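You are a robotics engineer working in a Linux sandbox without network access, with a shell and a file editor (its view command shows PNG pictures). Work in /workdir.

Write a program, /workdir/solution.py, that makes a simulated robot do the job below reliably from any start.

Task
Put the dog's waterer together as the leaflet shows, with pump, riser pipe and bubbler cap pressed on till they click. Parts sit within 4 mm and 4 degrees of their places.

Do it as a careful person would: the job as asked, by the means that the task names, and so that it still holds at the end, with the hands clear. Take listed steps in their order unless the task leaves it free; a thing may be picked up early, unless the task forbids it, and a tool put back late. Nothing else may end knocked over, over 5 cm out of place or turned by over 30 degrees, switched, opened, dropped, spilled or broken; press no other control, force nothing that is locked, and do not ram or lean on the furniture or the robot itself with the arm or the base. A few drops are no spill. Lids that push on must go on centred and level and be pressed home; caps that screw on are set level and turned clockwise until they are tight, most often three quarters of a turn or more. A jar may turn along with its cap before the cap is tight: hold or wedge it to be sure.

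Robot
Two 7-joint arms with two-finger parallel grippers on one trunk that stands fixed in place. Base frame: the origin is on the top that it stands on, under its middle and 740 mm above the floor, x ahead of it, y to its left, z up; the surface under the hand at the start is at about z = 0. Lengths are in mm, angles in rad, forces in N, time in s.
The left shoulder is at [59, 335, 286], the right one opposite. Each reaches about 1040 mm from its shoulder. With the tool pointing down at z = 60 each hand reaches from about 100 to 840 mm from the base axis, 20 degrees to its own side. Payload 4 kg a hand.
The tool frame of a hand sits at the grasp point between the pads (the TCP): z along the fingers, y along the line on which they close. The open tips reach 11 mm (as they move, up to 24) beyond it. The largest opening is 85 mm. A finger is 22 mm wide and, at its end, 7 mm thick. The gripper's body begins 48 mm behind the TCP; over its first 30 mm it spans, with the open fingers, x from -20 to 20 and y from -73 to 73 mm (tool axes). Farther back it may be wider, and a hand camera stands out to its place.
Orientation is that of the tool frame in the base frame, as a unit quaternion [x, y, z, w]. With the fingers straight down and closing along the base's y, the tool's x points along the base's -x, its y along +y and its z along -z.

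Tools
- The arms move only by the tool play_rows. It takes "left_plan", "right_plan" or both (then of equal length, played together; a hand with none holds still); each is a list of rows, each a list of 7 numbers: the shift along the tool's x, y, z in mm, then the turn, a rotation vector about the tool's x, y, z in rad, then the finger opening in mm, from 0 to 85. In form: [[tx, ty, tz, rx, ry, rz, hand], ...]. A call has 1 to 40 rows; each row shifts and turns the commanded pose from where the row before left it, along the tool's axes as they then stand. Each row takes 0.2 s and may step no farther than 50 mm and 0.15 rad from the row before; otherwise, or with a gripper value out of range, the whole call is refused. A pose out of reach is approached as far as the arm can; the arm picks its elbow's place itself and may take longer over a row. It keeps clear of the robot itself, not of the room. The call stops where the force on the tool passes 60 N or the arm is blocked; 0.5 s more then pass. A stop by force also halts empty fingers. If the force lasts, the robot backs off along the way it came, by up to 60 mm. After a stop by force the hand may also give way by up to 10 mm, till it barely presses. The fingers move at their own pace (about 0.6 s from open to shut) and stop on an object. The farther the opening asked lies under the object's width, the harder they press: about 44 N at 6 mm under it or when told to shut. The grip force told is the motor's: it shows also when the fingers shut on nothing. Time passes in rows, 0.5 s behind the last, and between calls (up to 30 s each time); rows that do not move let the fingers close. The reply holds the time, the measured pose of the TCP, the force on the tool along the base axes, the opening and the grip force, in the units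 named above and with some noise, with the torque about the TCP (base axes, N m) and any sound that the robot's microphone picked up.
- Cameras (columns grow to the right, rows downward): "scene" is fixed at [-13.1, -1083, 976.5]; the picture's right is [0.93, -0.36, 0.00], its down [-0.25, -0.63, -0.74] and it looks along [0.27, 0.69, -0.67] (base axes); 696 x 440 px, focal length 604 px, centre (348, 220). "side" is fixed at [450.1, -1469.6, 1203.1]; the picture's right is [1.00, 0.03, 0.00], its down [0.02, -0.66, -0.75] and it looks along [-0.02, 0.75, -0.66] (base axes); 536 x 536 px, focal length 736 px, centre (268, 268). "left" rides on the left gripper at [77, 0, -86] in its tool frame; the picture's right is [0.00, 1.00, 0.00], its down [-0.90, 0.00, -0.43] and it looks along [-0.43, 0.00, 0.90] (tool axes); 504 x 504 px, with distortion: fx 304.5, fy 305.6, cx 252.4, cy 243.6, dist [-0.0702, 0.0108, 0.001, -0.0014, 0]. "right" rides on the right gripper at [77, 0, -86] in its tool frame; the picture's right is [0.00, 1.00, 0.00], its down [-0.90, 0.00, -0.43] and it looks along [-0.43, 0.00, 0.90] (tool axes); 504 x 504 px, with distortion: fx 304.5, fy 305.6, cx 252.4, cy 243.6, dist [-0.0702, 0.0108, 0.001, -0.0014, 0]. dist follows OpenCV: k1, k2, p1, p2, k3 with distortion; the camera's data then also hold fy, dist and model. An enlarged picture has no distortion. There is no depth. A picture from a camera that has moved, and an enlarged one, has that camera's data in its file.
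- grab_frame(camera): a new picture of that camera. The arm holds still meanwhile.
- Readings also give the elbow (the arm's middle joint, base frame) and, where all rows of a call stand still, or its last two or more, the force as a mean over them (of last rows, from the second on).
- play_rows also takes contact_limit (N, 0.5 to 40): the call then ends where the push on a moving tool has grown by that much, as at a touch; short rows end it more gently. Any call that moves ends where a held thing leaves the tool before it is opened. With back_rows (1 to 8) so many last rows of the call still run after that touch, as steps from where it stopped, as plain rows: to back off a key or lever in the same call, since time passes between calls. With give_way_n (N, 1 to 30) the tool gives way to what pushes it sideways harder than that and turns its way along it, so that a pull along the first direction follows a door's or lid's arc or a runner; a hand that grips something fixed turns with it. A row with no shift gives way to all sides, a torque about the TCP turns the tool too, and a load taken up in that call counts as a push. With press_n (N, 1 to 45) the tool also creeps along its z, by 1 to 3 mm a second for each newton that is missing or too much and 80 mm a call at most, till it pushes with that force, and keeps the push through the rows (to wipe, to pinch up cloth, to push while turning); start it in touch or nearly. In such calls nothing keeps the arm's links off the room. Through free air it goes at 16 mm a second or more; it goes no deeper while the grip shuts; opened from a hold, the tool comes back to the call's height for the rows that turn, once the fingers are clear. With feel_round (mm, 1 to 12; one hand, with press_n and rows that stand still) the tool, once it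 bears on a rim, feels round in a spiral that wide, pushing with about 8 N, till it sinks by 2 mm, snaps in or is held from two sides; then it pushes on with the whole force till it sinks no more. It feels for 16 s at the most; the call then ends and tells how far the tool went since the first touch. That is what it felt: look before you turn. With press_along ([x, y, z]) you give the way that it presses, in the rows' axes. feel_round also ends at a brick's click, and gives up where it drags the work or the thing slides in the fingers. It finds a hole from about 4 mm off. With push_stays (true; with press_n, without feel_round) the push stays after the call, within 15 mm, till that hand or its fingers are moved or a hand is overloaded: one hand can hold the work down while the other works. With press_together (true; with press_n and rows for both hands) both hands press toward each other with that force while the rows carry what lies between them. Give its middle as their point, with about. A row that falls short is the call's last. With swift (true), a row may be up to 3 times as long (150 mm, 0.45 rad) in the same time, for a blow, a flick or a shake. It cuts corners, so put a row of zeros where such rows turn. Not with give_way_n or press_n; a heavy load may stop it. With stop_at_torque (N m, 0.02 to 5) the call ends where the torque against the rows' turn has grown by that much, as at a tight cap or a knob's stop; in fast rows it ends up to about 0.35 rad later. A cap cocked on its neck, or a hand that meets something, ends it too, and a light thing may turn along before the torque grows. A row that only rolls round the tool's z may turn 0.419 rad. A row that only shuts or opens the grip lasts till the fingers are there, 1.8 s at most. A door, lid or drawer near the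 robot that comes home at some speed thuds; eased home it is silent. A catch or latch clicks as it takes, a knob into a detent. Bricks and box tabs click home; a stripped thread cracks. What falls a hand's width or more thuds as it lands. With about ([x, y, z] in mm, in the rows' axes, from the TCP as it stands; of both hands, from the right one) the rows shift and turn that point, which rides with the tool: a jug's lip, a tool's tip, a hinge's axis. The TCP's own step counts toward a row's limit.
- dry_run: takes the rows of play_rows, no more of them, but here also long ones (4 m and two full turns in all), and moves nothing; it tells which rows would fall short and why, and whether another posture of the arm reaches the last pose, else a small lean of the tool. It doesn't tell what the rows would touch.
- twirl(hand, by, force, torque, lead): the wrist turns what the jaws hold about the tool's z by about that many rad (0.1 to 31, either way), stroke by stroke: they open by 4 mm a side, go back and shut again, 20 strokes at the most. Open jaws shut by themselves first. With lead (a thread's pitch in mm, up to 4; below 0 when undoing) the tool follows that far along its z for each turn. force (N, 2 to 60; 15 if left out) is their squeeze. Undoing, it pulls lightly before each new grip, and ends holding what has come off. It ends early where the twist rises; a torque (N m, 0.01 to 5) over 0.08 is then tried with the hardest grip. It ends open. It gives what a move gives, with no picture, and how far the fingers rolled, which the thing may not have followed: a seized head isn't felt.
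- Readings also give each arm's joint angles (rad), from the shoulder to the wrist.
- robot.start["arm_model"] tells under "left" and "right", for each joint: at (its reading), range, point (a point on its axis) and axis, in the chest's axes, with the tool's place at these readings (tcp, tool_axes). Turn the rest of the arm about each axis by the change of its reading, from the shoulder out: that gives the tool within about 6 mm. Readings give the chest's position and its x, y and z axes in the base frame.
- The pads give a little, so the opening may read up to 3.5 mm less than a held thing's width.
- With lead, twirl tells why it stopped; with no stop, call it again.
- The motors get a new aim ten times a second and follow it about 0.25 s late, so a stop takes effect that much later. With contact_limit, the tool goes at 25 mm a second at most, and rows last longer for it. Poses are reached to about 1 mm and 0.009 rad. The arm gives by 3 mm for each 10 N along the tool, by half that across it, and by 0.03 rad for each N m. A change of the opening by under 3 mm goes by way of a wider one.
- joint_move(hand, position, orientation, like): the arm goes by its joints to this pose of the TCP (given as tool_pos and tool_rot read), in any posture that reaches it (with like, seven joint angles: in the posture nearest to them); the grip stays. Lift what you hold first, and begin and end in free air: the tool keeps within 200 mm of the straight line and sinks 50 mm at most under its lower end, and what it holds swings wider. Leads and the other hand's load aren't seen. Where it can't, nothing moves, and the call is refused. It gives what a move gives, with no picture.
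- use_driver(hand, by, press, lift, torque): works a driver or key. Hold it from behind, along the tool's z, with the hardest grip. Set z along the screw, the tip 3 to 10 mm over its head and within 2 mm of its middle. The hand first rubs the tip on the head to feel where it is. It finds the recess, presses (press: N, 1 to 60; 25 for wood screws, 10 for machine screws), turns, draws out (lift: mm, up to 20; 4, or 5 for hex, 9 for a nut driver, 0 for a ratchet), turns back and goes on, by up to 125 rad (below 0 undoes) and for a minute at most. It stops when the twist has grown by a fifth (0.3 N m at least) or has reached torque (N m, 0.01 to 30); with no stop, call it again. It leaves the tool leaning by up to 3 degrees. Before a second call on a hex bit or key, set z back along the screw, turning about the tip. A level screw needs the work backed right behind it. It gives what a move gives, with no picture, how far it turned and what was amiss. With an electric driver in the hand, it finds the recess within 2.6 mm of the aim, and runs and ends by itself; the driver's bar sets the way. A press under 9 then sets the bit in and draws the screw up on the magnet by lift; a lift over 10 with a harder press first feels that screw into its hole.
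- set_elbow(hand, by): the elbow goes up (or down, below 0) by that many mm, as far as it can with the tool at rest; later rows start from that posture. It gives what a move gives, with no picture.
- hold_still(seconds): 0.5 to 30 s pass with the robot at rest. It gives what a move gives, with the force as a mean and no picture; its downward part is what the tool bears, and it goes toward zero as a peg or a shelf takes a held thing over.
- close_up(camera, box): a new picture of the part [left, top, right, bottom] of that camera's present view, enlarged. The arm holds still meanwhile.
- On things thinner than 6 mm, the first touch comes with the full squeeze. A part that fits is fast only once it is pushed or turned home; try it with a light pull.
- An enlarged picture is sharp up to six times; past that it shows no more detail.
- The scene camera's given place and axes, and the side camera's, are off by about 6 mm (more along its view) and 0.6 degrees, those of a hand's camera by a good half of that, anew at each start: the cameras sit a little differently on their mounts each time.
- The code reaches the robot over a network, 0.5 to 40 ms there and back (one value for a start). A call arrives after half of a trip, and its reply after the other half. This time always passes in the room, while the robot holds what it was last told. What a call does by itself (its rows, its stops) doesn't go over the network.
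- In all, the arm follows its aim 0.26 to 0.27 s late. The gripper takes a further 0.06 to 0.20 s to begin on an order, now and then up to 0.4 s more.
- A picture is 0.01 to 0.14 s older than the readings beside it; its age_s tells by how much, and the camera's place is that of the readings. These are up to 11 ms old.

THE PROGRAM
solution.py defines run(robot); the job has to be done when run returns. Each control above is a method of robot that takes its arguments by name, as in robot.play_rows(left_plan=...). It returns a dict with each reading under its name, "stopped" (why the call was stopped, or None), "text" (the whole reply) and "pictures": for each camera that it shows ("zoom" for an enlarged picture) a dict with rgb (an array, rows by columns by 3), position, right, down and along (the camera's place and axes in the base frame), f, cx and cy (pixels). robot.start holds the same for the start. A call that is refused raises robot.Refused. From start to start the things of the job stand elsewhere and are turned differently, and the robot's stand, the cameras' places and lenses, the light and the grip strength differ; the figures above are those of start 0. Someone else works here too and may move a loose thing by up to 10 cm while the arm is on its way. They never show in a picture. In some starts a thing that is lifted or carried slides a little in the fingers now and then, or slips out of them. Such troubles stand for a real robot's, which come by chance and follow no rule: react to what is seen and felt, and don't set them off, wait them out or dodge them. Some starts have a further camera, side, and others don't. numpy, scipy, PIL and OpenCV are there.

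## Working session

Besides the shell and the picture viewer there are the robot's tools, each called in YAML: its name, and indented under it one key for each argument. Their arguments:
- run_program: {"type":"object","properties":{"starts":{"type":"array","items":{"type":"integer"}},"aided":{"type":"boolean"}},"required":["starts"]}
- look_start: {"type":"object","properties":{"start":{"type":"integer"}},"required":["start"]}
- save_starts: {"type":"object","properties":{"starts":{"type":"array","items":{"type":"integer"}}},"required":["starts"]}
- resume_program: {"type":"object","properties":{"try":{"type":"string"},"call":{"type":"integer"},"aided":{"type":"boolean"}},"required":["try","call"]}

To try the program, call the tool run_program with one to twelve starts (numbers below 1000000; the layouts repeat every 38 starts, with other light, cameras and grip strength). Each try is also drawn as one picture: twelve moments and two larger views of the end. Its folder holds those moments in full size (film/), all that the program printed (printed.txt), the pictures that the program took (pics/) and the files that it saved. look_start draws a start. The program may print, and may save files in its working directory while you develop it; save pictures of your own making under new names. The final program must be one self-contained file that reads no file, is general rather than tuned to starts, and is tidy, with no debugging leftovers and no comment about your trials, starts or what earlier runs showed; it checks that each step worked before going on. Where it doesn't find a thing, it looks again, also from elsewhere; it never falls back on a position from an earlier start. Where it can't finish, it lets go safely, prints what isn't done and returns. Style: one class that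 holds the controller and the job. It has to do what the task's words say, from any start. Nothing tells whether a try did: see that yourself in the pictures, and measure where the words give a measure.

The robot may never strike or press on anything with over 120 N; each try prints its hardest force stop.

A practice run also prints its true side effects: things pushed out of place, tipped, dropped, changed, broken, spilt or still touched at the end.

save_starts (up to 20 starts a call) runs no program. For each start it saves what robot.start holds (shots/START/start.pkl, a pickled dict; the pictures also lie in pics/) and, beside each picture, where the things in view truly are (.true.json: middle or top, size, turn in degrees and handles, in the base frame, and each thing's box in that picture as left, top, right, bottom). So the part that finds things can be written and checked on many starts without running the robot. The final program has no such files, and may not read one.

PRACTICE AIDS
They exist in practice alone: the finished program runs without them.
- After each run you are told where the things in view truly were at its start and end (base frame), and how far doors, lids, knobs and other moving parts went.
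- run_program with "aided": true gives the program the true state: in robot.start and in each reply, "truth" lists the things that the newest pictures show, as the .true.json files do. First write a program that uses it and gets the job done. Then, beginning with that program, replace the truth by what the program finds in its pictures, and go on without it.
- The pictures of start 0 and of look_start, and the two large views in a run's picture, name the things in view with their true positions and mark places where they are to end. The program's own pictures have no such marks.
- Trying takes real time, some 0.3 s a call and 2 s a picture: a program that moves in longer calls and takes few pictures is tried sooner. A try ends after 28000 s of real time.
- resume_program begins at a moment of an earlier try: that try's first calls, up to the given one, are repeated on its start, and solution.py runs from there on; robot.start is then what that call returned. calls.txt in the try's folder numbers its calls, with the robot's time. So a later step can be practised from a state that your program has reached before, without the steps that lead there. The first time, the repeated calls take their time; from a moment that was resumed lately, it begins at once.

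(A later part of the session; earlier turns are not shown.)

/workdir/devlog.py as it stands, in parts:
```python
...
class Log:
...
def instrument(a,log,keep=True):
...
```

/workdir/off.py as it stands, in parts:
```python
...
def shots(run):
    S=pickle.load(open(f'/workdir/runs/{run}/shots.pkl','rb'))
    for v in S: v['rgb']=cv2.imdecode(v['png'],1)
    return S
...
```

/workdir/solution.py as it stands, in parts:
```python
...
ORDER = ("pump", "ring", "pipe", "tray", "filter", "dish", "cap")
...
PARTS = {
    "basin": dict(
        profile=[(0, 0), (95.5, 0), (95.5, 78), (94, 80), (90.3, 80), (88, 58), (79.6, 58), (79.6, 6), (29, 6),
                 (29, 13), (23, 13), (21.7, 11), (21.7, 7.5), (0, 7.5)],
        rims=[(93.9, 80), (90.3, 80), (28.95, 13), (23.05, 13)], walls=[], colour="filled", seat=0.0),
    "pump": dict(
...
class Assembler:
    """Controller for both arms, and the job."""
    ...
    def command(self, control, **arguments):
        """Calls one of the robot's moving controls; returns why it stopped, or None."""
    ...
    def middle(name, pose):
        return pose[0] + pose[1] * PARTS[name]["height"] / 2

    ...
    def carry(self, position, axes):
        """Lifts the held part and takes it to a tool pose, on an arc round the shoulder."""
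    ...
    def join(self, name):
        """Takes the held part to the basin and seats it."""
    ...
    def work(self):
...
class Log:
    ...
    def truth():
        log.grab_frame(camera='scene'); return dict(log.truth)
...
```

```bash
cd /workdir && cat src/45_fallen.py src/50_handle.py
```

```text
    # ------------------------------------------------------------------ finding a part that lies anyhow

    def others(self, name):
        return [(other, pose) for other, pose in self.place.items() if other != name]

    def hull(self, name, pose):
        """The outermost points of a part."""
        angles = np.linspace(0, 2 * np.pi, 36 if PARTS[name]["radius"] > 50 else 16, endpoint=False)
        corners = cv2.convexHull(np.array(PARTS[name]["profile"], np.float32))[:, 0]
        points = np.concatenate([self.circle(radius, height, angles) for radius, height in corners])
        return pose[0] + points @ self.frame_of(pose[1]).T

    def support_gap(self, name, pose):
        """How far a part in this pose would be from touching anything; below zero, how far it would be sunk."""
        hull = self.hull(name, pose)
        gaps = [hull[:, 2]]
        for other, other_pose in self.others(name):
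            gaps += [self.gaps_to(other, other_pose, hull), self.gaps_to(name, pose, self.hull(other, other_pose))]
        return np.concatenate(gaps).min()

    def likely_poses(self, name, maps, middle):
        """Tries a part's outline in all directions round a point; gives scores and poses."""
        part, reach = PARTS[name], 22
        step = CELL * max(0.8, np.hypot(part["radius"], part["height"] / 2) / 45)
        patches = []
        for sheet in maps:
            drop = sheet["eye"][2] - middle[2]
            zoom = CELL * drop / sheet["eye"][2] / step
            centre = 100 + zoom * (sheet["centre"] - self.project(sheet, middle))
            warp = np.c_[zoom * np.eye(2), centre - zoom * sheet["centre"]]
            patch = dict(sheet, rgb=cv2.warpAffine(sheet["rgb"], warp, (200, 200)), focal=zoom * sheet["focal"], centre=centre)
            colour = cv2.warpAffine((sheet[part["colour"]] * sheet["seen"]).astype(np.float32), warp, (200, 200))
            layers = self.edge_layers(patch, 1.0) * cv2.dilate(colour, np.ones((5, 5)))
            windows = sliding_window_view(np.pad(layers, [(0, 0), (reach, reach), (reach, reach)]), (2 * reach + 1,) * 2, (1, 2))
            patches.append((patch, windows, (middle - sheet["eye"])[:2] / drop / step))
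        ups = np.linspace(1, {"ring": 0.0}.get(name, 0.3 if name in DISCS else -1.0), 300)
        results = []
        for up, angle in zip(ups, 2.39996 * np.arange(len(ups))):
            axis = self.circle(np.sqrt(1 - up * up), up, [angle])[0]
            pose, planes = (middle - axis * part["height"] / 2, axis), []
            for patch, windows, slant in patches:
                points, normals = self.outline(name, pose, patch, stride=3)
                columns, rows = np.round(self.project(patch, points)).astype(int).T
                planes.append((windows[self.layer_of(normals), rows, columns].sum(axis=0) / (len(points) + 5), slant))
            best = (-1.0, None)
            for rise in np.arange(max(-1 - self.hull(name, pose)[:, 2].min(), -30), 30, 1.5 * step):
                total = sum(cv2.warpAffine(plane, np.c_[np.eye(2), -rise * slant], plane.shape) for plane, slant in planes)
                _, score, _, (column, row) = cv2.minMaxLoc(total)
                if score > best[0]:
                    best = score, (pose[0] + [step * (column - reach), step * (row - reach), rise], axis)
            if best[1]:
                results.append(best)
        return results

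    def identify(self, name, views, guesses):
        """Fits the best of some guessed poses to enlarged pictures; gives the best share and its pose."""
        tried, results = [], [(0.0, None)]
        for _, pose in sorted(guesses, key=lambda guess: -guess[0]):
            middle = self.middle(name, pose)
            if any(pose[1] @ axis > 0.9 and np.linalg.norm(middle - point) < 15 for point, axis in tried):
                continue
            tried.append((middle, pose[1]))
            for shift, turn in ((5, 0.2), (3, 0.1), (1.5, 0.04)):
                gap = self.support_gap(name, pose)
                if 3 < gap < 15:
                    pose = pose[0] - gap * UP, pose[1]
                pose, share = self.fit(name, views, pose, (shift, shift, shift, turn, turn, 0), self.frame_of(pose[1]),
                                       self.middle(name, pose), self.others(name))
                if not 0.33 < share < 0.75:
                    break
            results.append((share - 0.02 * np.clip(abs(self.support_gap(name, pose)) - 3, 0, 8), pose))
            if len(tried) == 8 or results[-1][0] > 0.8:
                break
        return max(results, key=lambda result: result[0])

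    def overlook(self, point, distance, roll=None):
        """Brings a hand to where its camera looks down on a point, with room to either side; gives hand and pose."""
        balls = np.concatenate([self.hand_balls(85.0) + [0, aside, 0, 0] for aside in (-70, 0, 70)])
        attitudes = [(100 * abs(lean), self.attitude(heading, lean))
                     for heading in HEADINGS for lean in np.radians(np.arange(-30, 31, 10))]
        choice = self.choose_pose(self.hands_for(point), attitudes, lambda axes: point - axes @ [30, 0, distance],
                                  balls, [], roll)
        if choice is None:
            return None
        self.park(OTHER[choice[1]])
        self.swing(*choice[1:])
        return choice[1:]

    def inspect(self, name, spot, roll):
        """Looks at a spot from two sides; if the part is there, notes how it lies and gives True."""
        vantage = self.overlook(np.r_[spot[:2], max(15, spot[2] - 15)], 165, roll)
        if vantage is None:
            return False
        hand, position, axes = vantage
        maps, views = [], []
        for aside in (70, -70):
            self.go(hand, position + aside * axes[:, 1], axes)
            maps.append(self.without_leaflet(self.colour_map(self.look(hand))))
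            views.append(self.look(hand, spot, 65 + 0.6 * PARTS[name]["radius"]))
        share, pose = self.identify(name, views, self.likely_poses(name, maps, spot))
        if share < 0.55:
            return False
        if name == "ring" and pose[1][2] < 0:
            pose = pose[0] + PARTS[name]["height"] * pose[1], -pose[1]
        self.place[name] = (pose[0] * [1, 1, 0], UP) if pose[1][2] > 0.998 and pose[0][2] < 2.5 else pose
        return True

    def hiding_places(self, name, view):
        """Spots where a lost part may lie, each with a penalty: patches of its colour, and things to land on."""
        sheet, basin = self.without_leaflet(self.colour_map(view)), self.place["basin"][0]
        high = 90 if name in DISCS else min(105, PARTS[name]["seat"] + PARTS[name]["height"] / 2)
        around = [np.zeros(3)] if name in DISCS else [np.zeros(3), *self.circle(55, 0, HEADINGS[::6])]
        spots = [(110, basin + high * UP)]
        for other, pose in self.others(name):
            if {PARTS[name]["colour"], PARTS[other]["colour"]} in ({"pale"}, {"pale", "grey"}, {"dark", "carbon"}):
                sheet["seen"] = sheet["seen"] & ~self.silhouette(sheet["eye"], other, pose)
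            if other in (*DISCS, "basin"):
                spots += [(150, pose[0] + 25 * UP + shift) for shift in around]
        spots += [(0, spot) for spot in self.spots_of(sheet, name, 25)]
        return spots + [(0, spot) for spot in self.spots_of(sheet, name, high) if np.hypot(*(spot - basin)[:2]) < 130]

    def recover(self, name):
        """Finds a part that has fallen or has been moved."""
        last, spots, tried = self.middle(name, self.place.pop(name)) * [1, 1, 0], [], []
        lookouts = sorted(LOOKOUTS, key=lambda lookout: np.hypot(*(last[:2] - lookout[1:3])))
        for turn, lookout in enumerate([None, *lookouts]):
            vantage = None if lookout else self.overlook(last, 290)
            spots += self.hiding_places(name, self.look(vantage[0]) if vantage else self.look_out(lookout or lookouts[0]))
            roll = (None, 0.0)[turn % 2]
            for _ in range(3):
                rated = [(penalty + np.hypot(*(spot - last)[:2]) + 250 * sum(np.linalg.norm(spot - old) < 30 for old in tried),
                          spot) for penalty, spot in spots]
                rating, spot = min(rated, key=lambda item: item[0])
                if rating > 280 + 60 * turn:
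                    break
                tried.append(spot)
                if self.inspect(name, spot, roll):
                    return
        raise RuntimeError(f"cannot find the {name}")

    # ------------------------------------------------------------------ handling

    @staticmethod
    def middle(name, pose):
        return pose[0] + pose[1] * PARTS[name]["height"] / 2

    def assembly(self):
        return [(name, self.place[name]) for name in ("basin", *self.done)]

    def held_pose(self):
        """Foot and axis of the held part in the base frame."""
        position, axes = self.pose(self.held["hand"])
        return position + axes @ self.held["pose"][0], axes @ self.held["pose"][1]

    def note_held(self, pose):
        position, axes = self.pose(self.held["hand"])
        self.held["pose"] = (pose[0] - position) @ axes, pose[1] @ axes

    def holds(self):
        return bool(self.held) and abs(self.state[self.held["hand"] + "_opening"] - self.held["width"]) < 4.5

    def check_grip(self):
        if not self.holds():
            raise RuntimeError("it is not between the fingers")

    @staticmethod
    def share_needed(axis):
        """The edges of a part that does not stand upright show less well."""
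        return FOUND if axis[2] > 0.999 else 0.45

    def measure(self, name, hand, spread):
        """Measures a part from where the hand is; it has to be near its noted place."""
        pose = self.place[name]
        view = self.look(hand, self.middle(name, pose), 38 + spread)
        pose, share = self.fit(name, [view], pose, (spread, spread, 0, 0, 0, 0), among=self.others(name))
        if share < self.share_needed(pose[1]):
            raise RuntimeError("it is not where it was seen")
        self.place[name] = pose

    def measure_held(self, needed=FOUND):
        """Measures how the part lies in the fingers; gives the whole picture taken for it, or None."""
        name, hand = self.held["name"], self.held["hand"]
        self.check_grip()
        whole = self.look(hand)
        views = [self.look(hand, self.middle(name, self.held_pose()), 45), whole]
        position, axes = self.pose(hand)
        pads = position + 12 * axes[:, 2]
        best = (needed, None)
        for spread in ((2, 1, 3, 0.02, 0.08, 0), (7, 1.5, 12, 0.03, 0.3, 0)):
            pose, share = self.fit(name, views, self.held_pose(), spread, axes, pads, among=self.assembly())
            best = max(best, (share, pose), key=lambda result: result[0])
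            if share > 0.75:
                break
        if best[1] is None:
            return None
        self.note_held(best[1])
        return whole

    def grip_point(self, name, axes):
        """Where the tool has to be for its pads to close on the part's gripping band, clear of the table."""
        part, (foot, axis) = PARTS[name], self.place[name]
        slant = self.lean_of(axes, axis)
        band = foot + axis * (part["tips"] + max(8, 8 * np.cos(slant) + 11 * np.sin(slant)))
        tips = band + 8 * axes[:, 2]
        lowest = tips[2] - np.abs(axes[2, :2]) @ [11, part["width"] / 2 + 16]
        return tips + UP * np.clip(2 - lowest, 0, 9) - self.tip_reach(part["width"]) * axes[:, 2]

    def grips(self, name):
        """Attitudes at which the fingers close across a part's axis, with their costs."""
        axis = self.place[name][1]
        level = np.cross(UP, axis) if abs(axis[2]) < 0.9999 else np.array([1.0, 0.0, 0.0])
        limit = 0.63 if name in DISCS else max(0.63, np.arccos(axis[2]) + 0.3)
        options = []
        for heading in HEADINGS:
            closing = self.turn(axis * heading) @ level / np.linalg.norm(level)
            if abs(closing[2]) < 0.55:
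                down = (closing[2] * closing - UP) / np.sqrt(1 - closing[2] ** 2)
                for lean in np.radians(np.arange(-64, 65, 4)):
                    axes = np.c_[np.cross(closing, down), closing, down] @ self.turn([0, lean, 0])
                    angles = np.array([self.lean_of(axes), self.lean_of(axes, axis)])
                    if angles[1] < limit:
                        options.append((angles @ [40, 60] + 30 * angles @ angles + 60 * abs(closing[2]), axes))
        return options

    def pick(self, name):
        """Grips a part across its axis, as nearly from its top as there is room for."""
        part = PARTS[name]
        for wide in np.minimum(85.0, part["width"] + np.array([18, 9])):
            choice = self.choose_pose(self.hands_for(self.place[name][0]), self.grips(name),
                                      lambda axes: self.grip_point(name, axes), self.hand_balls(wide), [name])
            if choice:
                break
        else:
            raise RuntimeError("no hand has room to grip it")
        _, hand, position, axes = choice
        out = self.way_out(axes)
        over = self.hull(name, self.place[name])[:, 2].max() - position[2] + self.tip_reach(part["width"])
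        clear = (self.carry_height() + 15 - position[2]) * (np.hypot(*(position - self.place["basin"][0])[:2]) < 160)
        self.park(OTHER[hand])
        self.swing(hand, position + out * max(over + 50, 95, clear + 10), axes)
        self.set_fingers(hand, wide)
        self.measure(name, hand, 10)
        position = self.grip_point(name, axes)
        self.go(hand, position + out * max(over + 25, clear), axes, step=20)
        stopped = self.glide(hand, position, axes, step=5, contact_limit=5)
        if stopped and np.linalg.norm(self.pose(hand)[0] - position) > 4:
            raise RuntimeError("the fingers met something on their way")
        self.measure(name, hand, 3)
        if not stopped:
            self.settle(hand, self.grip_point(name, axes), axes)
        self.held = dict(name=name, hand=hand, width=part["width"])
        self.note_held(self.place[name])
        self.set_fingers(hand, part["width"] - 10)
        self.check_grip()

    def aim_held(self, foot):
        """The tool pose that stands the held part upright on a point in the basin."""
        name, hand = self.held["name"], self.held["hand"]
        upright = self.levelled()
        choice = self.choose_pose([hand], [(0, self.turn(UP * heading) @ upright) for heading in HEADINGS],
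                                  lambda axes: foot - axes @ self.held["pose"][0],
                                  self.hand_balls(min(85.0, self.held["width"] + 18)), [name, "basin", *self.done],
                                  self.roll_of(hand, *self.pose(hand)))
        if choice is None:
            raise RuntimeError("this hand cannot bring it into the basin")
        return choice[2:]

    def levelled(self):
        """The nearest tool attitude at which the held part is upright."""
        axis = self.held_pose()[1]
        tilt = np.cross(axis, UP)
        tilt *= np.arctan2(np.linalg.norm(tilt), axis[2]) / (np.linalg.norm(tilt) + 1e-12)
        return self.turn(tilt) @ self.pose(self.held["hand"])[1]

    def carry(self, position, axes):
        """Lifts the held part and takes it to a tool pose, on an arc round the shoulder."""
        name, hand = self.held["name"], self.held["hand"]
        self.rise(hand, position[2])
        self.check_grip()
        begin, begin_axes = self.pose(hand)
        pivot = self.shoulder(hand) * [1, 1, 0]
        polar = np.array([(self.bearing(hand, end), np.hypot(*(end - pivot)[:2]), end[2]) for end in (begin, position)])
        sweep = polar[1, 0] - polar[0, 0]
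        spin = sweep + self.roll_of(hand, position, axes) - self.roll_of(hand, begin, begin_axes)
        rest = self.turn_of((self.turn(UP * spin) @ begin_axes).T @ axes)
        balls = self.load_balls()
        ways = []
        for lift, bulge in itertools.product((0, 40, 90), (0, -60, 60, -130)):
            length = np.hypot(sweep * polar[:, 1].max(), np.ptp(polar[:, 1]) + 2 * abs(bulge)) + 2 * lift
            count = int(max(length / 24, (abs(spin) + np.linalg.norm(rest)) / 0.085)) + 3
            poses = []
            for share in np.arange(1, count + 1) / count:
                share -= 0.06 * np.sin(2 * np.pi * share)
                angle, radius, height = polar[0] + share * (polar[1] - polar[0]) + np.sin(np.pi * share) * np.r_[0, bulge, lift]
                poses.append((pivot + [radius * np.cos(angle), radius * np.sin(angle), height],
                              self.turn(UP * spin * share) @ begin_axes @ self.turn(rest * share)))
            if all(self.within_reach(hand, *pose) for pose in poses):
                ways.append((min(self.pose_clearance(poses, balls, [name]), 12) - 0.01 * (lift + abs(bulge)), poses))
        gap, poses = max(ways, key=lambda way: way[0], default=(-1, None))
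        if gap < 0:
            raise RuntimeError("there is no free way to carry it")
        stopped = self.play(hand, self.rows_through(hand, poses))
        self.check_grip()
        if stopped:
            raise RuntimeError(f"the {hand} hand was stopped: {stopped}")

    def carry_height(self):
        """The height of a carried part's foot: clear of the basin and of what stands in it."""
        return 16 + max(pose[0][2] + PARTS[other]["height"] for other, pose in self.assembly())

    @staticmethod
    def depth_of(balls, axes):
        """How far below the grasp point a held part or a fingertip reaches at an attitude."""
        return float((1.35 * balls[:, 3] - balls[:, :3] @ axes[2])[balls[:, 3] <= 6].max())

    def release(self):
        """Opens the fingers and draws the hand up."""
        name, hand = self.held["name"], self.held["hand"]
        self.place[name] = self.held_pose()
        self.set_fingers(hand, min(85.0, self.held["width"] + 18))
        self.held = None
        self.rise(hand, max(self.pose(hand)[0][2] + 90, 185))
        self.set_fingers(hand, 85.0)

    def choose_spot(self):
        """A tool pose that sets the held part on a free spot of the table, as upright as the grip allows."""
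        name, hand = self.held["name"], self.held["hand"]
        here, axis = self.held_pose()[0], self.held["pose"][1]
        spots = []
        for x, y in itertools.product(range(170, 590, 40), range(-520, 380, 40)):
            if 330 < np.hypot(*([x, y] - self.shoulder(hand)[:2])) < 600 and y * SIDE[hand] > -200:
                room = self.clearance(np.array([[x, y, 2.0]]), np.zeros(1), [name]) - PARTS[name]["radius"]
                if room > 15:
                    spots.append((0.1 * np.hypot(*([x, y] - here[:2])) - min(room, 90), x, y))
        upright = np.arctan2(-axis[0], -axis[2])
        leans = [lean for lean in upright - np.sign(upright) * np.arange(0, abs(upright) + 0.01, 0.08) if abs(lean) < 1.2]
        attitudes = [(200 * abs(lean - upright), self.attitude(heading, lean)) for heading in HEADINGS for lean in leans]
        middle, balls, choices = self.middle(name, self.held["pose"]), self.load_balls(), []
        for penalty, x, y in sorted(spots)[:30]:
            choice = self.choose_pose([hand], attitudes, lambda axes: np.r_[[x, y] - axes[:2] @ middle, self.depth_of(balls, axes)],
                                      balls, [name], self.roll_of(hand, *self.pose(hand)))
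            if choice:
                choices.append((choice[0] + 0.5 * penalty, *choice[2:]))
                if choice[0] < 20 + attitudes[0][0] or len(choices) == 6:
                    break
        if not choices:
            raise RuntimeError("there is no free spot to put it down")
        return min(choices, key=lambda choice: choice[0])[1:]

    def set_down(self):
        """Puts the held part on the table; tells whether it was upright when let go."""
        name, hand = self.held["name"], self.held["hand"]
        self.rise(hand, max(self.pose(hand)[0][2] + 30, self.carry_height() + self.depth_of(self.load_balls(), self.pose(hand)[1])))
        self.measure_held(0.5)
        position, axes = self.choose_spot()
        self.swing(hand, position + 100 * UP, axes)
        self.check_grip()
        self.go(hand, position + 25 * UP, axes, step=18)
        self.glide(hand, position - 5 * UP, axes, step=2.5, contact_limit=3)
        self.check_grip()
        self.release()
        foot, axis = self.place[name]
        if axis[2] > 0.99:
            self.place[name] = (foot * [1, 1, 0], UP)
        return axis[2] > 0.99

    # ------------------------------------------------------------------ joining

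    def mate_point(self, name):
        """Where the axis of a part's mate is at the height of its mouth."""
        foot, axis = self.place[PARTS[name]["mate"]]
        return (foot + axis * (PARTS[name]["entry"] - foot[2])) * [1, 1, 0]

    def check_basin(self, view):
        """Makes sure that the basin has stayed, and follows it if it has crept."""
        name = "dish" if "dish" in self.done else "basin"
        among = self.assembly() + [(self.held["name"], self.held_pose())]
        pose, share = self.fit(name, [view], self.place[name], (5, 5, 0, 0, 0, 0), among=among)
        if share < 0.5:
            self.basin_lost = True
            raise RuntimeError("the basin is not where it was")
        if np.linalg.norm(pose[0] - self.place[name][0]) > 2:
            self.shift_assembly(pose[0] - self.place[name][0])

    def shift_assembly(self, shift):
        for name, (foot, axis) in self.assembly():
            self.place[name] = (foot + shift, axis)

    def ease(self, hand, rest, limit, until):
        """Pushes down in small steps, giving way sideways, until until() holds or the push reaches limit."""
        force = self.nudge(hand, np.zeros(3)) - rest
        for _ in range(22):
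            if until() or force[2] > limit:
                break
            aside = np.clip(0.3 * force[:2], -1.2, 1.2) * (np.hypot(*force[:2]) > 0.7)
            force = self.nudge(hand, np.r_[aside, -1.3 * (np.hypot(*force[:2]) < 3)]) - rest
            self.check_grip()
        done = until()
        if force[2] > 8:
            self.nudge(hand, np.r_[0.2 * force[:2], (force[2] - 5) / 3])
        return done

    def snapped(self, name):
        """Whether as many clicks have been heard as it takes to hold the parts up to this one."""
        return self.sounds.count("snap") - self.sounds.count("pop") >= sum(
            PARTS[other]["clicks"] for other in ORDER[:ORDER.index(name) + 1])

    def threaded(self, name):
        """Whether a loose part already sits on its mate, if not yet on its seat."""
        foot, axis = self.place[name]
        return (np.hypot(*(foot - self.mate_point(name))[:2]) < 3.5 and axis[2] > 0.995
                and foot[2] < PARTS[name]["entry"] + 1)

    def seated(self, name):
        foot, axis = self.place[name]
        return (self.threaded(name) and axis[2] > 0.9985 and abs(foot[2] - PARTS[name]["seat"]) < 2.5
                and (self.snapped(name) or not PARTS[name]["clicks"]))

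    def push_home(self, name, hand):
        """Pushes the held part down its mate to its seat; tells whether it got there."""
        part = PARTS[name]

        def above_seat():
            return self.held_pose()[0][2] - part["seat"]

        rest = self.nudge(hand, np.zeros(3))
        goal = 3.5 if part["clicks"] else -4.0
        snaps = self.sounds.count("snap")
        for _ in range(4):
            if above_seat() < goal + 1:
                break
            stopped = self.glide(hand, self.pose(hand)[0] - UP * (above_seat() - goal), step=3, contact_limit=3)
            self.check_grip()
            stuck = above_seat()
            if not stopped or stuck < max(goal + 1, 1.8):
                break
            if not self.ease(hand, rest, 7, lambda: above_seat() < max(stuck - 2.5, 1.8)):
                return False
        if part["clicks"]:
            return self.ease(hand, rest, 26, lambda: self.sounds.count("snap") > snaps)
        return abs(above_seat()) < 2.2

    def insert(self, name, hand):
        """Takes the held part over its mate and down to its seat."""
        part = PARTS[name]
        position, axes = self.aim_held(self.mate_point(name) + UP * part["seat"])
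        heading = self.heading_of(axes)
        aside = -30 * np.r_[np.cos(heading), np.sin(heading), 0] * (name in DISCS)
        waiting = position + aside + UP * (self.carry_height() - part["seat"])
        self.carry(waiting, axes)
        for _ in range(3):
            view = self.measure_held()
            if view is None:
                raise RuntimeError("it cannot be made out between the fingers")
            self.check_basin(view)
            level = self.levelled()
            base = self.mate_point(name) - level @ self.held["pose"][0]
            mouth = base + UP * (part["entry"] + 6)
            self.go(hand, base + UP * max(self.held_pose()[0][2], part["entry"] + 12), level, step=10)
            if not self.glide(hand, mouth, level, step=5, contact_limit=4):
                self.settle(hand, mouth, level)
                if self.push_home(name, hand):
                    return
            self.check_grip()
            self.rise(hand, waiting[2])
            self.go(hand, waiting, axes, step=15)
        raise RuntimeError("it does not go home")

    def join(self, name):
        """Seats the held part, lets go and checks that it stays."""
        hand, part = self.held["hand"], PARTS[name]
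        if not (self.threaded(name) and self.push_home(name, hand)):
            self.insert(name, hand)
        self.release()
        view = self.look(hand, self.middle(name, self.place[name]), max(45, part["radius"] + 10))
        seat = (self.place[name][0] * [1, 1, 0] + UP * part["seat"], UP)
        pose, share = self.fit(name, [view], seat, (2, 2, 1, 0.01, 0.01, 0), among=self.assembly())
        if share < FOUND:
            raise RuntimeError("it has not stayed on its seat")
        self.place[name] = pose
```

```bash
cd /workdir && cat src/60_job.py; cat devlog.py dev_d.py dev_e.py ed.py lg.sh
```

```text
    # ------------------------------------------------------------------ the job

    def look_out(self, lookout):
        """A picture of the table from one of the lookouts."""
        hand, x, y, heading = lookout
        if abs(self.pose(OTHER[hand])[0][1] - y) < 380:
            self.park(OTHER[hand])
        self.swing(hand, np.array([x, y, 320.0]), self.attitude(np.radians(heading)))
        return self.look(hand)

    def search(self, names, views, lookouts, doubt=3.0):
        """Finds things in the given pictures, and in pictures from further lookouts while any is missing."""
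        missing, lookouts = list(names), list(lookouts)
        maps = [self.colour_map(view) for view in views]
        while True:
            if maps and (self.leaflet is not None or self.find_leaflet(maps)):
                free = [self.without_leaflet(sheet) for sheet in maps]
                for name in list(missing):
                    pose = self.find(name, free, [other for other in self.place if other not in (*missing, *self.done)], doubt)
                    if pose:
                        missing.remove(name)
                        if name == "basin" and self.done:
                            self.shift_assembly(pose[0] - self.place[name][0])
                        self.place[name] = pose
            if not missing:
                return
            if not lookouts:
                raise RuntimeError(f"cannot find the {', '.join(missing)}")
            views.append(self.look_out(lookouts.pop(0)))
            maps.append(self.colour_map(views[-1]))

    def calibrate(self, hand):
        """Looks at the basin from four poses to learn how the hand's camera sits."""
        self.park(OTHER[hand])
        for _ in range(3):
            foot, views = self.place["basin"][0], []
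            for roll, height, aside in ((-1.55, 180, 0), (1.6, 180, 0), (1.6, 280, 70), (1.6, 280, -70)):
                axes = self.attitude(self.bearing(hand, foot) + SIDE[hand] * roll)
                (self.go if aside else self.swing)(hand, foot + height * UP + aside * axes[:, 1], axes)
                views.append(self.look(hand, foot + 40 * UP, 120))
            if self.solve_mount(hand, views) > 0.55:
                return
            self.mount[hand] = np.zeros(6)
            self.search(["basin"], [self.look(hand)], LOOKOUTS, doubt=10.0)
        raise RuntimeError(f"the {hand} camera cannot measure the basin")

    def survey(self):
        """Finds the leaflet and all parts, and calibrates both cameras."""
        for hand in SIDE:
            position, _ = self.pose(hand)
            self.go(hand, np.array([min(position[0], 410), position[1], 285]))
        views = [self.look_out(lookout) for lookout in LOOKOUTS[:3]]
        self.search(["basin"], views, LOOKOUTS[3:], doubt=10.0)
        self.calibrate("left")
        by_left = self.place["basin"][0]
        self.calibrate("right")
        if np.linalg.norm(by_left - self.place["basin"][0]) < 4:
            self.offset["left"] = by_left - self.place["basin"][0]
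        self.search(["tray", "dish", "filter", "ring", "cap", "pump", "pipe"], views, LOOKOUTS[len(views):])
        for name, (foot, _) in self.place.items():
            self.walls = np.maximum(self.walls, foot[:2] + PARTS[name]["radius"] + [45, 10])

    def find_basin(self):
        """Finds and measures the basin anew."""
        last = self.place["basin"][0]
        self.search(["basin"], [], sorted(LOOKOUTS, key=lambda lookout: np.hypot(*(last[:2] - lookout[1:3]))))
        name, foot = "dish" if "dish" in self.done else "basin", self.place["basin"][0]
        self.park("left")
        self.swing("right", foot + 200 * UP, self.attitude(self.bearing("right", foot) - 1.6))
        view = self.look("right", foot + 60 * UP, 115)
        pose, share = self.fit(name, [view], self.place[name], (9, 9, 0, 0, 0, 0), among=self.assembly())
        if share > 0.5:
            self.shift_assembly(pose[0] - self.place[name][0])
            self.basin_lost = False

    def install(self, name):
        """Gets one part onto its seat, from wherever it lies or falls."""
        for _ in range(12):
            if self.seated(name):
                return
            try:
                self.pick(name)
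                if self.lean_of(self.pose(self.held["hand"])[1], self.place[name][1]) < 0.3:
                    self.join(name)
                    return
                if self.set_down():
                    continue
            except RuntimeError as trouble:
                print(f"The {name}: {trouble}.")
                self.free_hands()
            if self.basin_lost:
                self.find_basin()
            self.recover(name)
        raise RuntimeError(f"the {name} would not go in")

    def free_hands(self):
        """Puts down what is still held, and lifts both hands."""
        if self.held:
            hand = self.held["hand"]
            try:
                self.check_grip()
                self.set_down()
            except RuntimeError:
                if self.holds():
                    self.glide(hand, self.pose(hand)[0] * [1, 1, 0], step=5, contact_limit=3)
                if self.held:
                    self.release()
        for hand in SIDE:
            self.rise(hand, 185)
            if self.opening[hand] < 85:
                self.set_fingers(hand, 85.0)

    def work(self):
        try:
            self.survey()
            for name in ORDER:
                self.install(name)
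                self.done.append(name)
        except RuntimeError as trouble:
            print(f"Stopped: {trouble}.")
        try:
            self.free_hands()
            for hand in SIDE:
                self.park(hand)
        except RuntimeError as trouble:
            print(f"The hands are not parked: {trouble}.")
        if len(self.done) < len(ORDER):
            print(f"Not put in: {', '.join(ORDER[len(self.done):])}.")
        elif not self.snapped("cap"):
            print("All parts are in, but one that had clicked has come loose again.")
        else:
            print("The waterer is put together.")


def run(robot):
    Assembler(robot).work()

import time, pickle
NAMES={'waterer basin':'basin','waterer pump':'pump','riser pipe':'pipe','foam ring':'ring','filter tray':'tray','carbon filter':'filter','drinking dish':'dish','bubbler cap':'cap'}
np.set_printoptions(precision=2,suppress=True,linewidth=200)
class Log:
    def __init__(s,robot): s.r=robot; s.start=robot.start; s.Refused=robot.Refused; s.n=0; s.f=open('log.txt','w'); s.full=open('full.txt','w'); s.truth={}
    def say(s,*x): print(*x,file=s.f,flush=True)
    def __getattr__(s,k):
        def call(**kw):
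            s.n+=1
            try: r=getattr(s.r,k)(**kw)
            except s.Refused as e: s.say(s.n,k,'REFUSED',e); raise
            h=kw.get('hand') or kw.get('camera') or ('left' if 'left_plan' in kw else 'right')
            print(s.n,k,r['text'],file=s.full,flush=True)
            for t in r.get('truth') or []: s.truth[NAMES.get(t['name'],'leaflet')]=t
            o={a:b for a,b in kw.items() if a not in('hand','camera','position','orientation','like','left_plan','right_plan','box')}
            rows=np.array(kw.get(h+'_plan',[[0]*7]))
            if h+'_tool_pos' in r and k!='grab_frame':
                extra=[(a,str(b)[:130].replace('the force on the tool changed by as much as was asked','TOUCH')[:40 if 'changed by' in str(b) else 130]) for a,b in r.items() if not a.startswith(('left','right','chest','stopped in')) and a not in('text','pictures','time_s','truth') and b]
                if len(rows)>1 or k!='play_rows' or rows[:,:6].any() or extra: s.say(s.n,k[:5],h[0],len(rows),o or '','t',r['time_s'],r[h+'_tool_pos'],'F',r.get(h+'_mean force') or r[h+'_wrist_force'],'op',r[h+'_opening'],r[h+'_grip_force'],'ez',round(r[h+'_elbow'][2]),extra or '')
            return r
        return call
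def instrument(a,log,keep=True):
    fit=a.fit; log.fits=[]
    def f(name,views,pose,spread,*k,**kw):
        p,q=fit(name,views,pose,spread,*k,**kw)
        if not getattr(a,'quiet',0):
            t=log.truth.get(name); tr=''
            if t: tr='true %s tilt %s'%(t['centre'],t['tilt'])
            log.say('    fit#%d'%len(log.fits),name,views[0]['hand'],'mid',p[0]+p[1]*PARTS[name]['height']/2,'moved',p[0]-pose[0],'tilt',round(np.degrees(np.arccos(min(1,p[1][2]))),1),'q',round(q,2),tr)
            log.fits.append(dict(name=name,views=[dict({k:v for k,v in w.items() if isinstance(k,str) and k!='rgb'},png=cv2.imencode('.png',w['rgb'])[1] if keep else None) for w in views],pose=pose,spread=spread,k=k,kw=kw,result=p,mount={h:m.copy() for h,m in a.mount.items()}))
        return p,q
    a.fit=f
    sm=a.solve_mount
    def g(*k):
        a.quiet=1; q=sm(*k); a.quiet=0; log.say('    mount',k[0],a.mount[k[0]]*[1,1,1,1e3,1e3,1e3],'q',round(q,2),a.place['basin'][0]); return q
    a.solve_mount=g
def from_truth(a,start):
    for t in start['truth']:
        if t['name'] in NAMES: a.place[NAMES[t['name']]]=(np.array([*t['centre'][:2],0.]),UP)
        else:
            th=np.radians(t['yaw']+90); a.leaflet=np.array([t['centre'][0]-96.5*np.cos(th),t['centre'][1]-96.5*np.sin(th),th])

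import builtins
def run(robot):
    log=Log(robot); a=Assembler(log); instrument(a,log); shots=[]
    def say(*x,**k):
        if 'file' in k: return builtins.print(*x,**k)
        log.say('PRINT',*x); builtins.print(' '.join(map(str,x))[:90])
    globals()['print']=say
    cm=a.colour_map
    def colour_map(v):
        if 'tag' not in v:
            v['tag']=(['L1','R2','R1']+['more']*99)[len(shots)]
            shots.append(dict({k:w for k,w in v.items() if k!='rgb' and isinstance(k,str)},png=cv2.imencode('.png',v['rgb'])[1],truth=dict(log.truth),mount={h:m.copy() for h,m in a.mount.items()},done=list(a.done),place=dict(a.place),leaflet=a.leaflet)); log.say('    shot',len(shots)-1)
        return cm(v)
    a.colour_map=colour_map
    fd=a.find
    def find(n,*k):
        a.quiet=1; p=fd(n,*k); a.quiet=0; t=log.truth.get(n,{}); log.say('    find',n,p and (a.middle(n,p),p[1]),'true',t.get('centre'),t.get('tilt')); return p
    a.find=find
    fa=a.find_again
    def find_again(n):
        if 'truth' in robot.start:
            log.grab_frame(camera='scene'); t=log.truth[n]; say('  true',n,t['centre'],t['tilt'])
        fa(n)
    a.find_again=find_again
    ins=a.install
    def install(n): log.say('=====',n); ins(n)
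    a.install=install
    try: a.work()
    finally: pickle.dump(log.fits,open('fits.pkl','wb')); pickle.dump(shots,open('shots.pkl','wb'))

import builtins
def run(robot):
    log=Log(robot); a=Assembler(log); instrument(a,log,keep=False); data=[]
    rng=np.random.default_rng(int(abs(robot.start['left_tool_pos'][0]*1000+robot.start['right_tool_pos'][1]*77)))
    log.grab_frame(camera='scene'); from_truth(a,robot.start)
    for name, (foot, _) in a.place.items(): a.walls = np.maximum(a.walls, foot[:2] + PARTS[name]["radius"] + [45, 10])
    for hand in SIDE:
        position, _ = a.pose(hand); a.go(hand, np.array([min(position[0], 410), position[1], 285]))
    a.calibrate('left'); b=a.place['basin'][0]; a.calibrate('right'); a.offset['left']=b-a.place['basin'][0]
    def truth():
        log.grab_frame(camera='scene'); return dict(log.truth)
    def enc(v): return dict({k:w for k,w in v.items() if k!='rgb' and isinstance(k,str)},png=cv2.imencode('.png',v['rgb'])[1])
    def sync():
        T=truth()
        for n in PARTS:
            if n not in a.done and n!='basin' and np.linalg.norm(a.middle(n,a.place[n])-T[n]['centre'])>4:
                a.place[n]=(np.array(T[n]['centre'])-UP*PARTS[n]['height']/2,UP)
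        return T
    a.find_again=lambda n: sync()
    def collect(n,kind):
        T=sync(); c=np.array(T[n]['centre']); builtins.print(n,kind,c,T[n]['tilt'])
        if c[2]<-5: return
        point=c+rng.normal(0,6,3)*[1,1,0]; point[2]=15+60*(c[2]>60)
        balls=a.hand_balls(85); balls=np.r_[balls+[0,70,0,0],balls,balls-[0,70,0,0]]
        att=[a.attitude(h,l) for h in HEADINGS for l in np.radians([0,-10,10,-20,20,-30,30])]
        ch=a.choose_pose(['left','right'] if c[1]>0 else ['right','left'],att,lambda R:point-165*R[:,2]-30*R[:,0],balls,[])
        if not ch: builtins.print('no vantage'); return
        h,p,R=ch; a.park(OTHER[h]); V=[]
        a.swing(h,np.r_[p[:2]+rng.normal(0,15,2),290],R); V.append(enc(a.look(h)))
        for s in (70,-70):
            a.go(h,p+s*R[:,1],R); V.append(enc(a.look(h))); V.append(enc(a.look(h,point,PARTS[n]['radius']*.6+65)))
        data.append(dict(name=n,kind=kind,views=V,truth=dict(log.truth),point=point,mount={h:m.copy() for h,m in a.mount.items()},done=list(a.done),place=dict(a.place),leaflet=a.leaflet))
    k=int(rng.choice([0,0,0,1,2,2,3,4,6])); play=a.play
    try:
        for n in ORDER[:k]: a.install(n)
        for n in ORDER[k:]:
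            for again in range(2):
              try:
                T=sync()
                if T[n]['tilt']>3 or T[n]['centre'][2]>PARTS[n]['height']/2+2 or np.hypot(*(a.place[n][0]-a.place['basin'][0])[:2])<130: break
                a.pick(n); h=a.held['hand']; kind='natural'
                goal=a.mate_point(n)*0+a.place['basin'][0]; p,R=a.aim_held(goal+UP*PARTS[n]['seat']); hd=a.heading_of(R)
                wait=p-30*np.r_[np.cos(hd),np.sin(hd),0]*(PARTS[n]['radius']>50)+UP*(a.carry_height(n)-PARTS[n]['seat'])
                a.rise(h,wait[2]); a.check_grip()
                def drop(hand,rows,**o):
                    nonlocal kind
                    if len(rows)<6: return play(hand,rows,**o)
                    rows=[list(map(float,r)) for r in rows][-40:] if len(rows)<=40 else None
                    if rows is None: kind='long'; raise RuntimeError('long')
                    f=rng.uniform(0.1,1)**0.6; i=int(f*(len(rows)-1)); kind='drop %.2f'%f
                    tw=rng.normal(0,.035,2)*(1 if PARTS[n]['radius']<50 else .3)
                    R_=[r+[a.opening[hand]] for r in rows[:i]]+[r+[min(85,a.held['width']+20)] for r in (rows[i:]+[[0.]*6]*4)[:4]]
                    for r in R_[-6:]:
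                        if np.linalg.norm(r[3:6])<.09: r[3]+=float(np.clip(tw[0],-.04,.04)); r[4]+=float(np.clip(tw[1],-.04,.04))
                    a.command('play_rows',**{hand+'_plan':R_[:40]}); raise RuntimeError('dropped')
                a.play=drop
                try: a.carry(wait,R)
                finally: a.play=play
              except RuntimeError as e:
                if not a.held: builtins.print(n,e); a.free_hands(); continue
                h=a.held['hand']; a.held=None; a.set_fingers(h,85.); a.rise(h,220); collect(n,kind)
    finally: pickle.dump(data,open('drops.pkl','wb'))
def sub(f,a,b):
    s=open(f).read(); assert s.count(a)==1,(f,a,s.count(a)); open(f,'w').write(s.replace(a,b))
def cut(f,a,b,new):
    s=open(f).read(); i=s.index(a); j=s.index(b,i) if b else len(s); open(f,'w').write(s[:i]+new+s[j:])
H,A,M,S,F,G,K,J=['src/'+n+'.py' for n in '00_head 10_arm 20_move 30_see 40_find 45_fallen 50_handle 60_job'.split()]
#!/bin/bash
# lg.sh run from to
sed -n "${2:-1},${3:-9999}p" runs/$1/log.txt | sed -E "s/ ez [0-9]+//; s/ t [0-9.]+//; s/play_ //; s/\{'contact_limit': ([0-9]+)\}/cl\1/; s/, /,/g; s/ +/ /g; s/stopped in row/row/; s/\('stopped',//" | cut -c1-${4:-170}
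```

```bash
cd /workdir && cat kin2.py; ls; ls runs | sed 's/_start.*//' | uniq -c; cat runs/018_start3/printed.txt | head -40
```

```text
from kin import *
from multiprocessing import Pool
import io,contextlib
REST={'pump':[(45,0),(120,90),(181,142)],'pipe':[(22,0),(181,94.5)],'cap':[(35,0),(85,55),(181,180)],'ring':[(65,0),(115,90),(181,180)]}
def pose_at(a,n,xy,tilt,az,floor=0):
    t=np.radians(tilt); ax=np.array([np.sin(t)*np.cos(az),np.sin(t)*np.sin(az),np.cos(t)]); f=np.r_[xy,0]-ax*PARTS[n]['height']/2
    return f+UP*(floor-a.hull(n,(f,ax))[:,2].min()),ax
def one(i):
    cv2.setNumThreads(1); rng=np.random.default_rng(i); sn=i%38; a,k,tr=make(sn); n=['pump','pipe','cap','pipe','pump','cap','ring'][i%7]
    for name, (foot, _) in a.place.items(): a.walls = np.maximum(a.walls, foot[:2] + PARTS[name]["radius"] + [45, 10])
    for o in ORDER[:ORDER.index(n)]: a.done.append(o); a.place[o]=(tr['basin']+UP*PARTS[o]['seat'],UP); a.sounds+=['snap']*PARTS[o]['clicks']
    for h in SIDE: k.put(h,PARKS[h],a.attitude(SIDE[h]*np.pi/2)); k.st[h+'_joint angles']=a.posture(h,PARKS[h],a.attitude(SIDE[h]*np.pi/2))
    a.state=k.st; inb=MODE=='basin'
    for _ in range(999):
        tilt=rng.choice({'pump':[90,90,90,142] if not inb else [0,90],'pipe':[94.5] if not inb else [0,94.5,94.5],'cap':[180,180,55],'ring':[90] if not inb else [0]}[n]); az=rng.uniform(0,6.28)
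        f=rng.choice([0,0,rng.uniform()]); xy=(tr[n]*(1-f)+tr['basin']*f)[:2]+rng.normal(0,45,2); floor=0
        if inb: xy=tr['basin'][:2]+rng.uniform(-70,70,2); floor=7.8 if n!='cap' else 79.5
        p=pose_at(a,n,xy,tilt,az,floor); H=a.hull(n,p)
        if a.clearance(H,np.zeros(len(H)),[n])>(-.6 if inb else 0) and (not inb or np.hypot(*(xy-tr['basin'][:2]))<70) and a.support_gap(n,p)>-1.2: break
    a.place[n]=p; hist=[tilt]; leans=[]
    def recover(n):
        f,ax=a.place[n]; t=np.degrees(np.arccos(ax[2])); hist.append(round(t))
        if len(hist)>5 or out.getvalue(): raise RuntimeError('giving up')
        a.place[n]=pose_at(a,n,a.middle(n,(f,ax))[:2],next(r for l,r in REST[n] if t<l),np.arctan2(ax[1],ax[0]))
    a.recover=recover; t=time.time(); out=io.StringIO(); ok=True
    sf=a.set_fingers
    def set_fingers(h,o):
        if o<PARTS[n]['width']: leans.append(round(np.degrees(a.lean_of(a.pose(h)[1]))))
        sf(h,o)
    a.set_fingers=set_fingers
    with contextlib.redirect_stdout(out):
        try: a.install(n)
        except RuntimeError as e: ok=False
    return ok,f"{i} {n} {xy.round().tolist()} r{np.hypot(*(xy-tr['basin'][:2])):.0f} {np.array(hist).tolist()} leans {leans} worst {k.worst[:2]} {k.bad[:1]} {out.getvalue()[:60].strip()} {time.time()-t:.0f}s",k.worst[0]<3 or bool(k.bad) or len(hist)>2
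MODE=sys.argv[1]
if __name__=='__main__':
    n=m=0
    with Pool() as P:
        for ok,s,odd in P.imap(one,range(int(sys.argv[2]),int(sys.argv[3]))):
            n+=ok; m+=1
            if not ok or odd or m<3: print(ok,s,flush=True)
    print(n,m)
b_init.pkl
b_out.pkl
bundle.py
col.pkl
dev_a.py
dev_b.py
dev_c.py
dev_collect.py
dev_d.py
dev_e.py
devlog.py
ed.py
fitshape.py
geo.py
kin.py
kin2.py
lg.sh
lib.py
mont.py
off.py
old
pics
probe1.py
probe2.py
probe3.py
probe4.py
runs
shots
solution.py
src
st1.py
start0
summ.py
summ.txt
t1.py
t10.py
t11.py
t12.py
t2.py
t3.py
t4.py
t5.py
t6.py
t7.py
t8.py
t9.py
truth.py
v
v1.py
      1 002
      1 004
      1 005
      1 006
      1 007
      1 008
      4 009
      1 010
      1 011
      1 012
      1 013
      1 014
      1 015
      1 016
      6 017
      8 018
     12 019
filter: the left hand was stopped: stopped in row 9 (left hand): the held thing left the t
  true filter [528.0, 414.0, 9.0] 0
dish: the right hand was stopped: stopped in row 9 (right hand): the held thing left the t
  true dish [279.0, -270.0, 12.0] 0
cap: it is not between the fingers
  true cap [267.0, -495.0, 13.0] 180
cap: it is not where it was seen
  true cap [267.0, -495.0, 13.0] 180
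cap: it is not where it was seen
  true cap [267.0, -495.0, 13.0] 180
cap: it is not where it was seen
  true cap [267.0, -495.0, 13.0] 180
cap: it is not where it was seen
  true cap [267.0, -495.0, 13.0] 180
cap: it is not where it was seen
  true cap [267.0, -495.0, 13.0] 180
cap: it is not where it was seen
  true cap [267.0, -495.0, 13.0] 180
Stopped: the cap would not go in.
done 6 ['snap', 'snap', 'thud']
```

```bash
cd /workdir && cat > dev_d.py <<'EOF'

import builtins
INJECT=0
def run(robot):
    log=Log(robot); a=Assembler(log); instrument(a,log); shots=[]
    rng=np.random.default_rng(int(abs(robot.start['left_tool_pos'][0]*1000+robot.start['right_tool_pos'][1]*77))+int(np.asarray(robot.start['pictures']['scene']['rgb']).sum()))
    def say(*x,**k):
        if 'file' in k: return builtins.print(*x,**k)
        log.say('PRINT',*x); builtins.print(' '.join(map(str,x)).replace('hand was stopped: stopped in row','')[:80])
    globals()['print']=say
    cm=a.colour_map
    def colour_map(v):
        if 'tag' not in v:
            v['tag']=(['L1','R2','R1']+['more']*999)[len(shots)]
            shots.append(dict({k:w for k,w in v.items() if k!='rgb' and isinstance(k,str)},png=cv2.imencode('.png',v['rgb'])[1],truth=dict(log.truth),mount={h:m.copy() for h,m in a.mount.items()},done=list(a.done),place=dict(a.place),leaflet=a.leaflet)); log.say('    shot',len(shots)-1)
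        return cm(v)
    a.colour_map=colour_map
    fd=a.find
    def find(n,*k):
        a.quiet=1; p=fd(n,*k); a.quiet=0; t=log.truth.get(n,{}); log.say('    find',n,p and (a.middle(n,p),p[1]),'true',t.get('centre'),t.get('tilt')); return p
    a.find=find
    idf=a.identify
    def identify(n,views,guesses):
        a.quiet=1; q,p=idf(n,views,guesses); a.quiet=0; log.say('    identify',n,round(q,2),p and (a.middle(n,p),p[1])); return q,p
    a.identify=identify
    rc=a.recover
    def recover(n):
        t=None; n0=log.n
        if 'truth' in robot.start: log.grab_frame(camera='scene'); t=log.truth[n]; log.say('RECOVER',n,t['centre'],t['tilt'])
        try: rc(n)
        finally:
            p=a.place.get(n); say(' ',n,'found',p and (a.middle(n,p).round().astype(int).tolist(),round(np.degrees(np.arccos(min(1,p[1][2]))))),'true',t and ([int(v) for v in t['centre']],t['tilt']),'calls',n0,log.n)
    a.recover=recover
    ins=a.install
    def install(n): log.say('=====',n); ins(n)
    a.install=install
    play=a.play; plan={n:int(rng.random()<INJECT*(1 if PARTS[n]['radius']<50 else .5)) for n in ORDER}; carry=a.carry
    def carry_(position,axes):
        n=a.held['name']
        if not plan[n]: return carry(position,axes)
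        plan[n]-=1; phase=[int(rng.random()<.5)]
        def drop(hand,rows,**o):
            if len(rows)<4 or len(rows)>36: return play(hand,rows,**o)
            if phase[0]: phase[0]-=1; return play(hand,rows,**o)
            rows=[list(map(float,r)) for r in rows]; f=rng.uniform(0.2,1); i=int(f*(len(rows)-1))
            R_=[r+[a.opening[hand]] for r in rows[:i]]+[r+[min(85,a.held['width']+20)] for r in (rows[i:]+[[0.]*6]*4)[:4]]
            tw=rng.normal(0,.035,2)*(1 if PARTS[n]['radius']<50 else .3)
            for r in R_[-6:]:
                if np.linalg.norm(r[3:6])<.09: r[3]+=float(np.clip(tw[0],-.04,.04)); r[4]+=float(np.clip(tw[1],-.04,.04))
            a.command('play_rows',**{hand+'_plan':R_[:40]}); play(hand,[np.zeros(6)]*3); raise RuntimeError('INJECTED %.2f'%f)
        a.play=drop
        try: carry(position,axes)
        finally: a.play=play
    a.carry=carry_
    try: a.work(); say(' '.join(s[:2] for s in a.sounds),'calls',log.n)
    finally: pickle.dump(log.fits,open('fits.pkl','wb')); pickle.dump(shots,open('shots.pkl','wb'))
EOF
cat > build.sh <<'EOF'
#!/bin/bash
cd /workdir; if [ "$1" = final ]; then cat src/*.py > solution.py; else (cat src/*.py devlog.py; sed "s/^INJECT=0/INJECT=${1:-0}/" dev_d.py) > solution.py; fi; python -m py_compile solution.py && echo built
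EOF
chmod +x build.sh; ./build.sh 0; cat kin.py
```

```text
built
from off import *
import sys
class Refused(Exception): pass
class Kin:
    Refused=Refused
    def __init__(s,st): s.start=st; s.st={k:v for k,v in st.items() if k not in('pictures','arm_model')}; s.st['stopped']=None; s.worst=(99,''); s.bad=[]
    def note(s,h,poses,tag):
        a=s.a; b=a.hand_balls(a.opening[h]); ign=[s.target]
        if a.held and a.held['hand']==h and 'pose' in a.held and tag=='rows' and a.opening[h]<a.held['width']: b=a.load_balls()
        if tag=='swing' and not a.held: ign=[]
        near=[np.hypot(*(p-a.place['basin'][0])[:2])<45 for p,R in poses]
        if all(near): ign+=['basin',*a.done]
        g=a.pose_clearance(poses,b,ign)
        if g<s.worst[0]: s.worst=(round(g,1),tag,s.target,h,np.round(poses[-1][0]).tolist())
        if s.target and tag=='rows' and not all(a.within_reach(h,*p) for p in poses): s.bad.append(('reach',s.target,np.round(poses[-1][0]).tolist()))
    def put(s,h,p,R):
        s.st=dict(s.st); s.st[h+'_tool_pos']=p; s.st[h+'_tool_rot']=Rotation.from_matrix(R).as_quat(); s.st[h+'_mean force']=[0,0,0]
        return s.st
    def play_rows(s,left_plan=None,right_plan=None,contact_limit=None):
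        h='left' if left_plan else 'right'; p,R=np.array(s.st[h+'_tool_pos'],float),Rotation.from_quat(s.st[h+'_tool_rot']).as_matrix(); poses=[]
        for r in left_plan or right_plan:
            assert np.linalg.norm(r[:3])<=50 and np.linalg.norm(r[3:6])<=.15,r
            p=p+R@r[:3]; R=R@s.a.turn(r[3:6]); poses.append((p,R))
        s.put(h,p,R); s.st[h+'_opening']=max(r[6],s.a.held['width'] if s.a.held and s.a.held['hand']==h else 0)
        if np.abs(np.array(left_plan or right_plan)[:,:6]).any():
            s.note(h,poses,'rows'); q=s.a.posture(h,p,R)
            if q is None: s.target and s.bad.append(('ik',s.target,np.round(p).tolist()))
            else: s.st[h+'_joint angles']=q
        return s.st
    def joint_move(s,hand,position,orientation,like):
        q0=np.array(s.st[hand+'_joint angles']); q1=np.array(like)
        s.note(hand,[s.a.forward(hand,q0+t*(q1-q0))[:2] for t in np.linspace(0,1,30)],'swing')
        s.put(hand,np.array(position),Rotation.from_quat(orientation).as_matrix()); s.st[hand+'_joint angles']=q1; s.swings+=1; return s.st
def make(sn):
    a0,tr,_=setup(sn); k=Kin(a0.robot.start); a=Assembler(k); k.a=a; k.target=''; k.swing_all=True; k.swings=0; k.downs=[]
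    a.leaflet=tr['leaflet']; a.place={n:(tr[n],UP) for n in PARTS}
    a.look=lambda *x,**y:1; a.fit=lambda n,v,p,*x,**y:(p,1.0); a.solve_mount=lambda *x:1.0
    a.search=lambda *x,**y:None; a.recover=lambda n:None
    def push(n,h):
        a.go(h,a.pose(h)[0]-UP*(a.held_pose()[0][2]-PARTS[n]['seat'])); a.sounds+=['snap']*PARTS[n]['clicks']; return True
    a.push_home=push
    ins=a.install; sd=a.set_down
    def install(n): k.target=n; ins(n)
    def set_down(*x): k.downs.append(k.target); return sd(*x)
    a.install=install; a.set_down=set_down
    return a,k,tr
if __name__=='__main__':
    import io,contextlib
    for sn in (map(int,sys.argv[1:]) if sys.argv[1:] else range(38)):
        a,k,tr=make(sn); t=time.time(); f=io.StringIO()
        with contextlib.redirect_stdout(f): a.work()
        out=[l for l in f.getvalue().splitlines() if not l.lower().startswith(('done','the waterer'))]
        if out or k.bad or k.downs or k.worst[0]<8 or len(a.done)<7: print(sn,len(a.done),k.worst,k.downs,k.bad[:2],out[:2],k.swings,round(time.time()-t))
```

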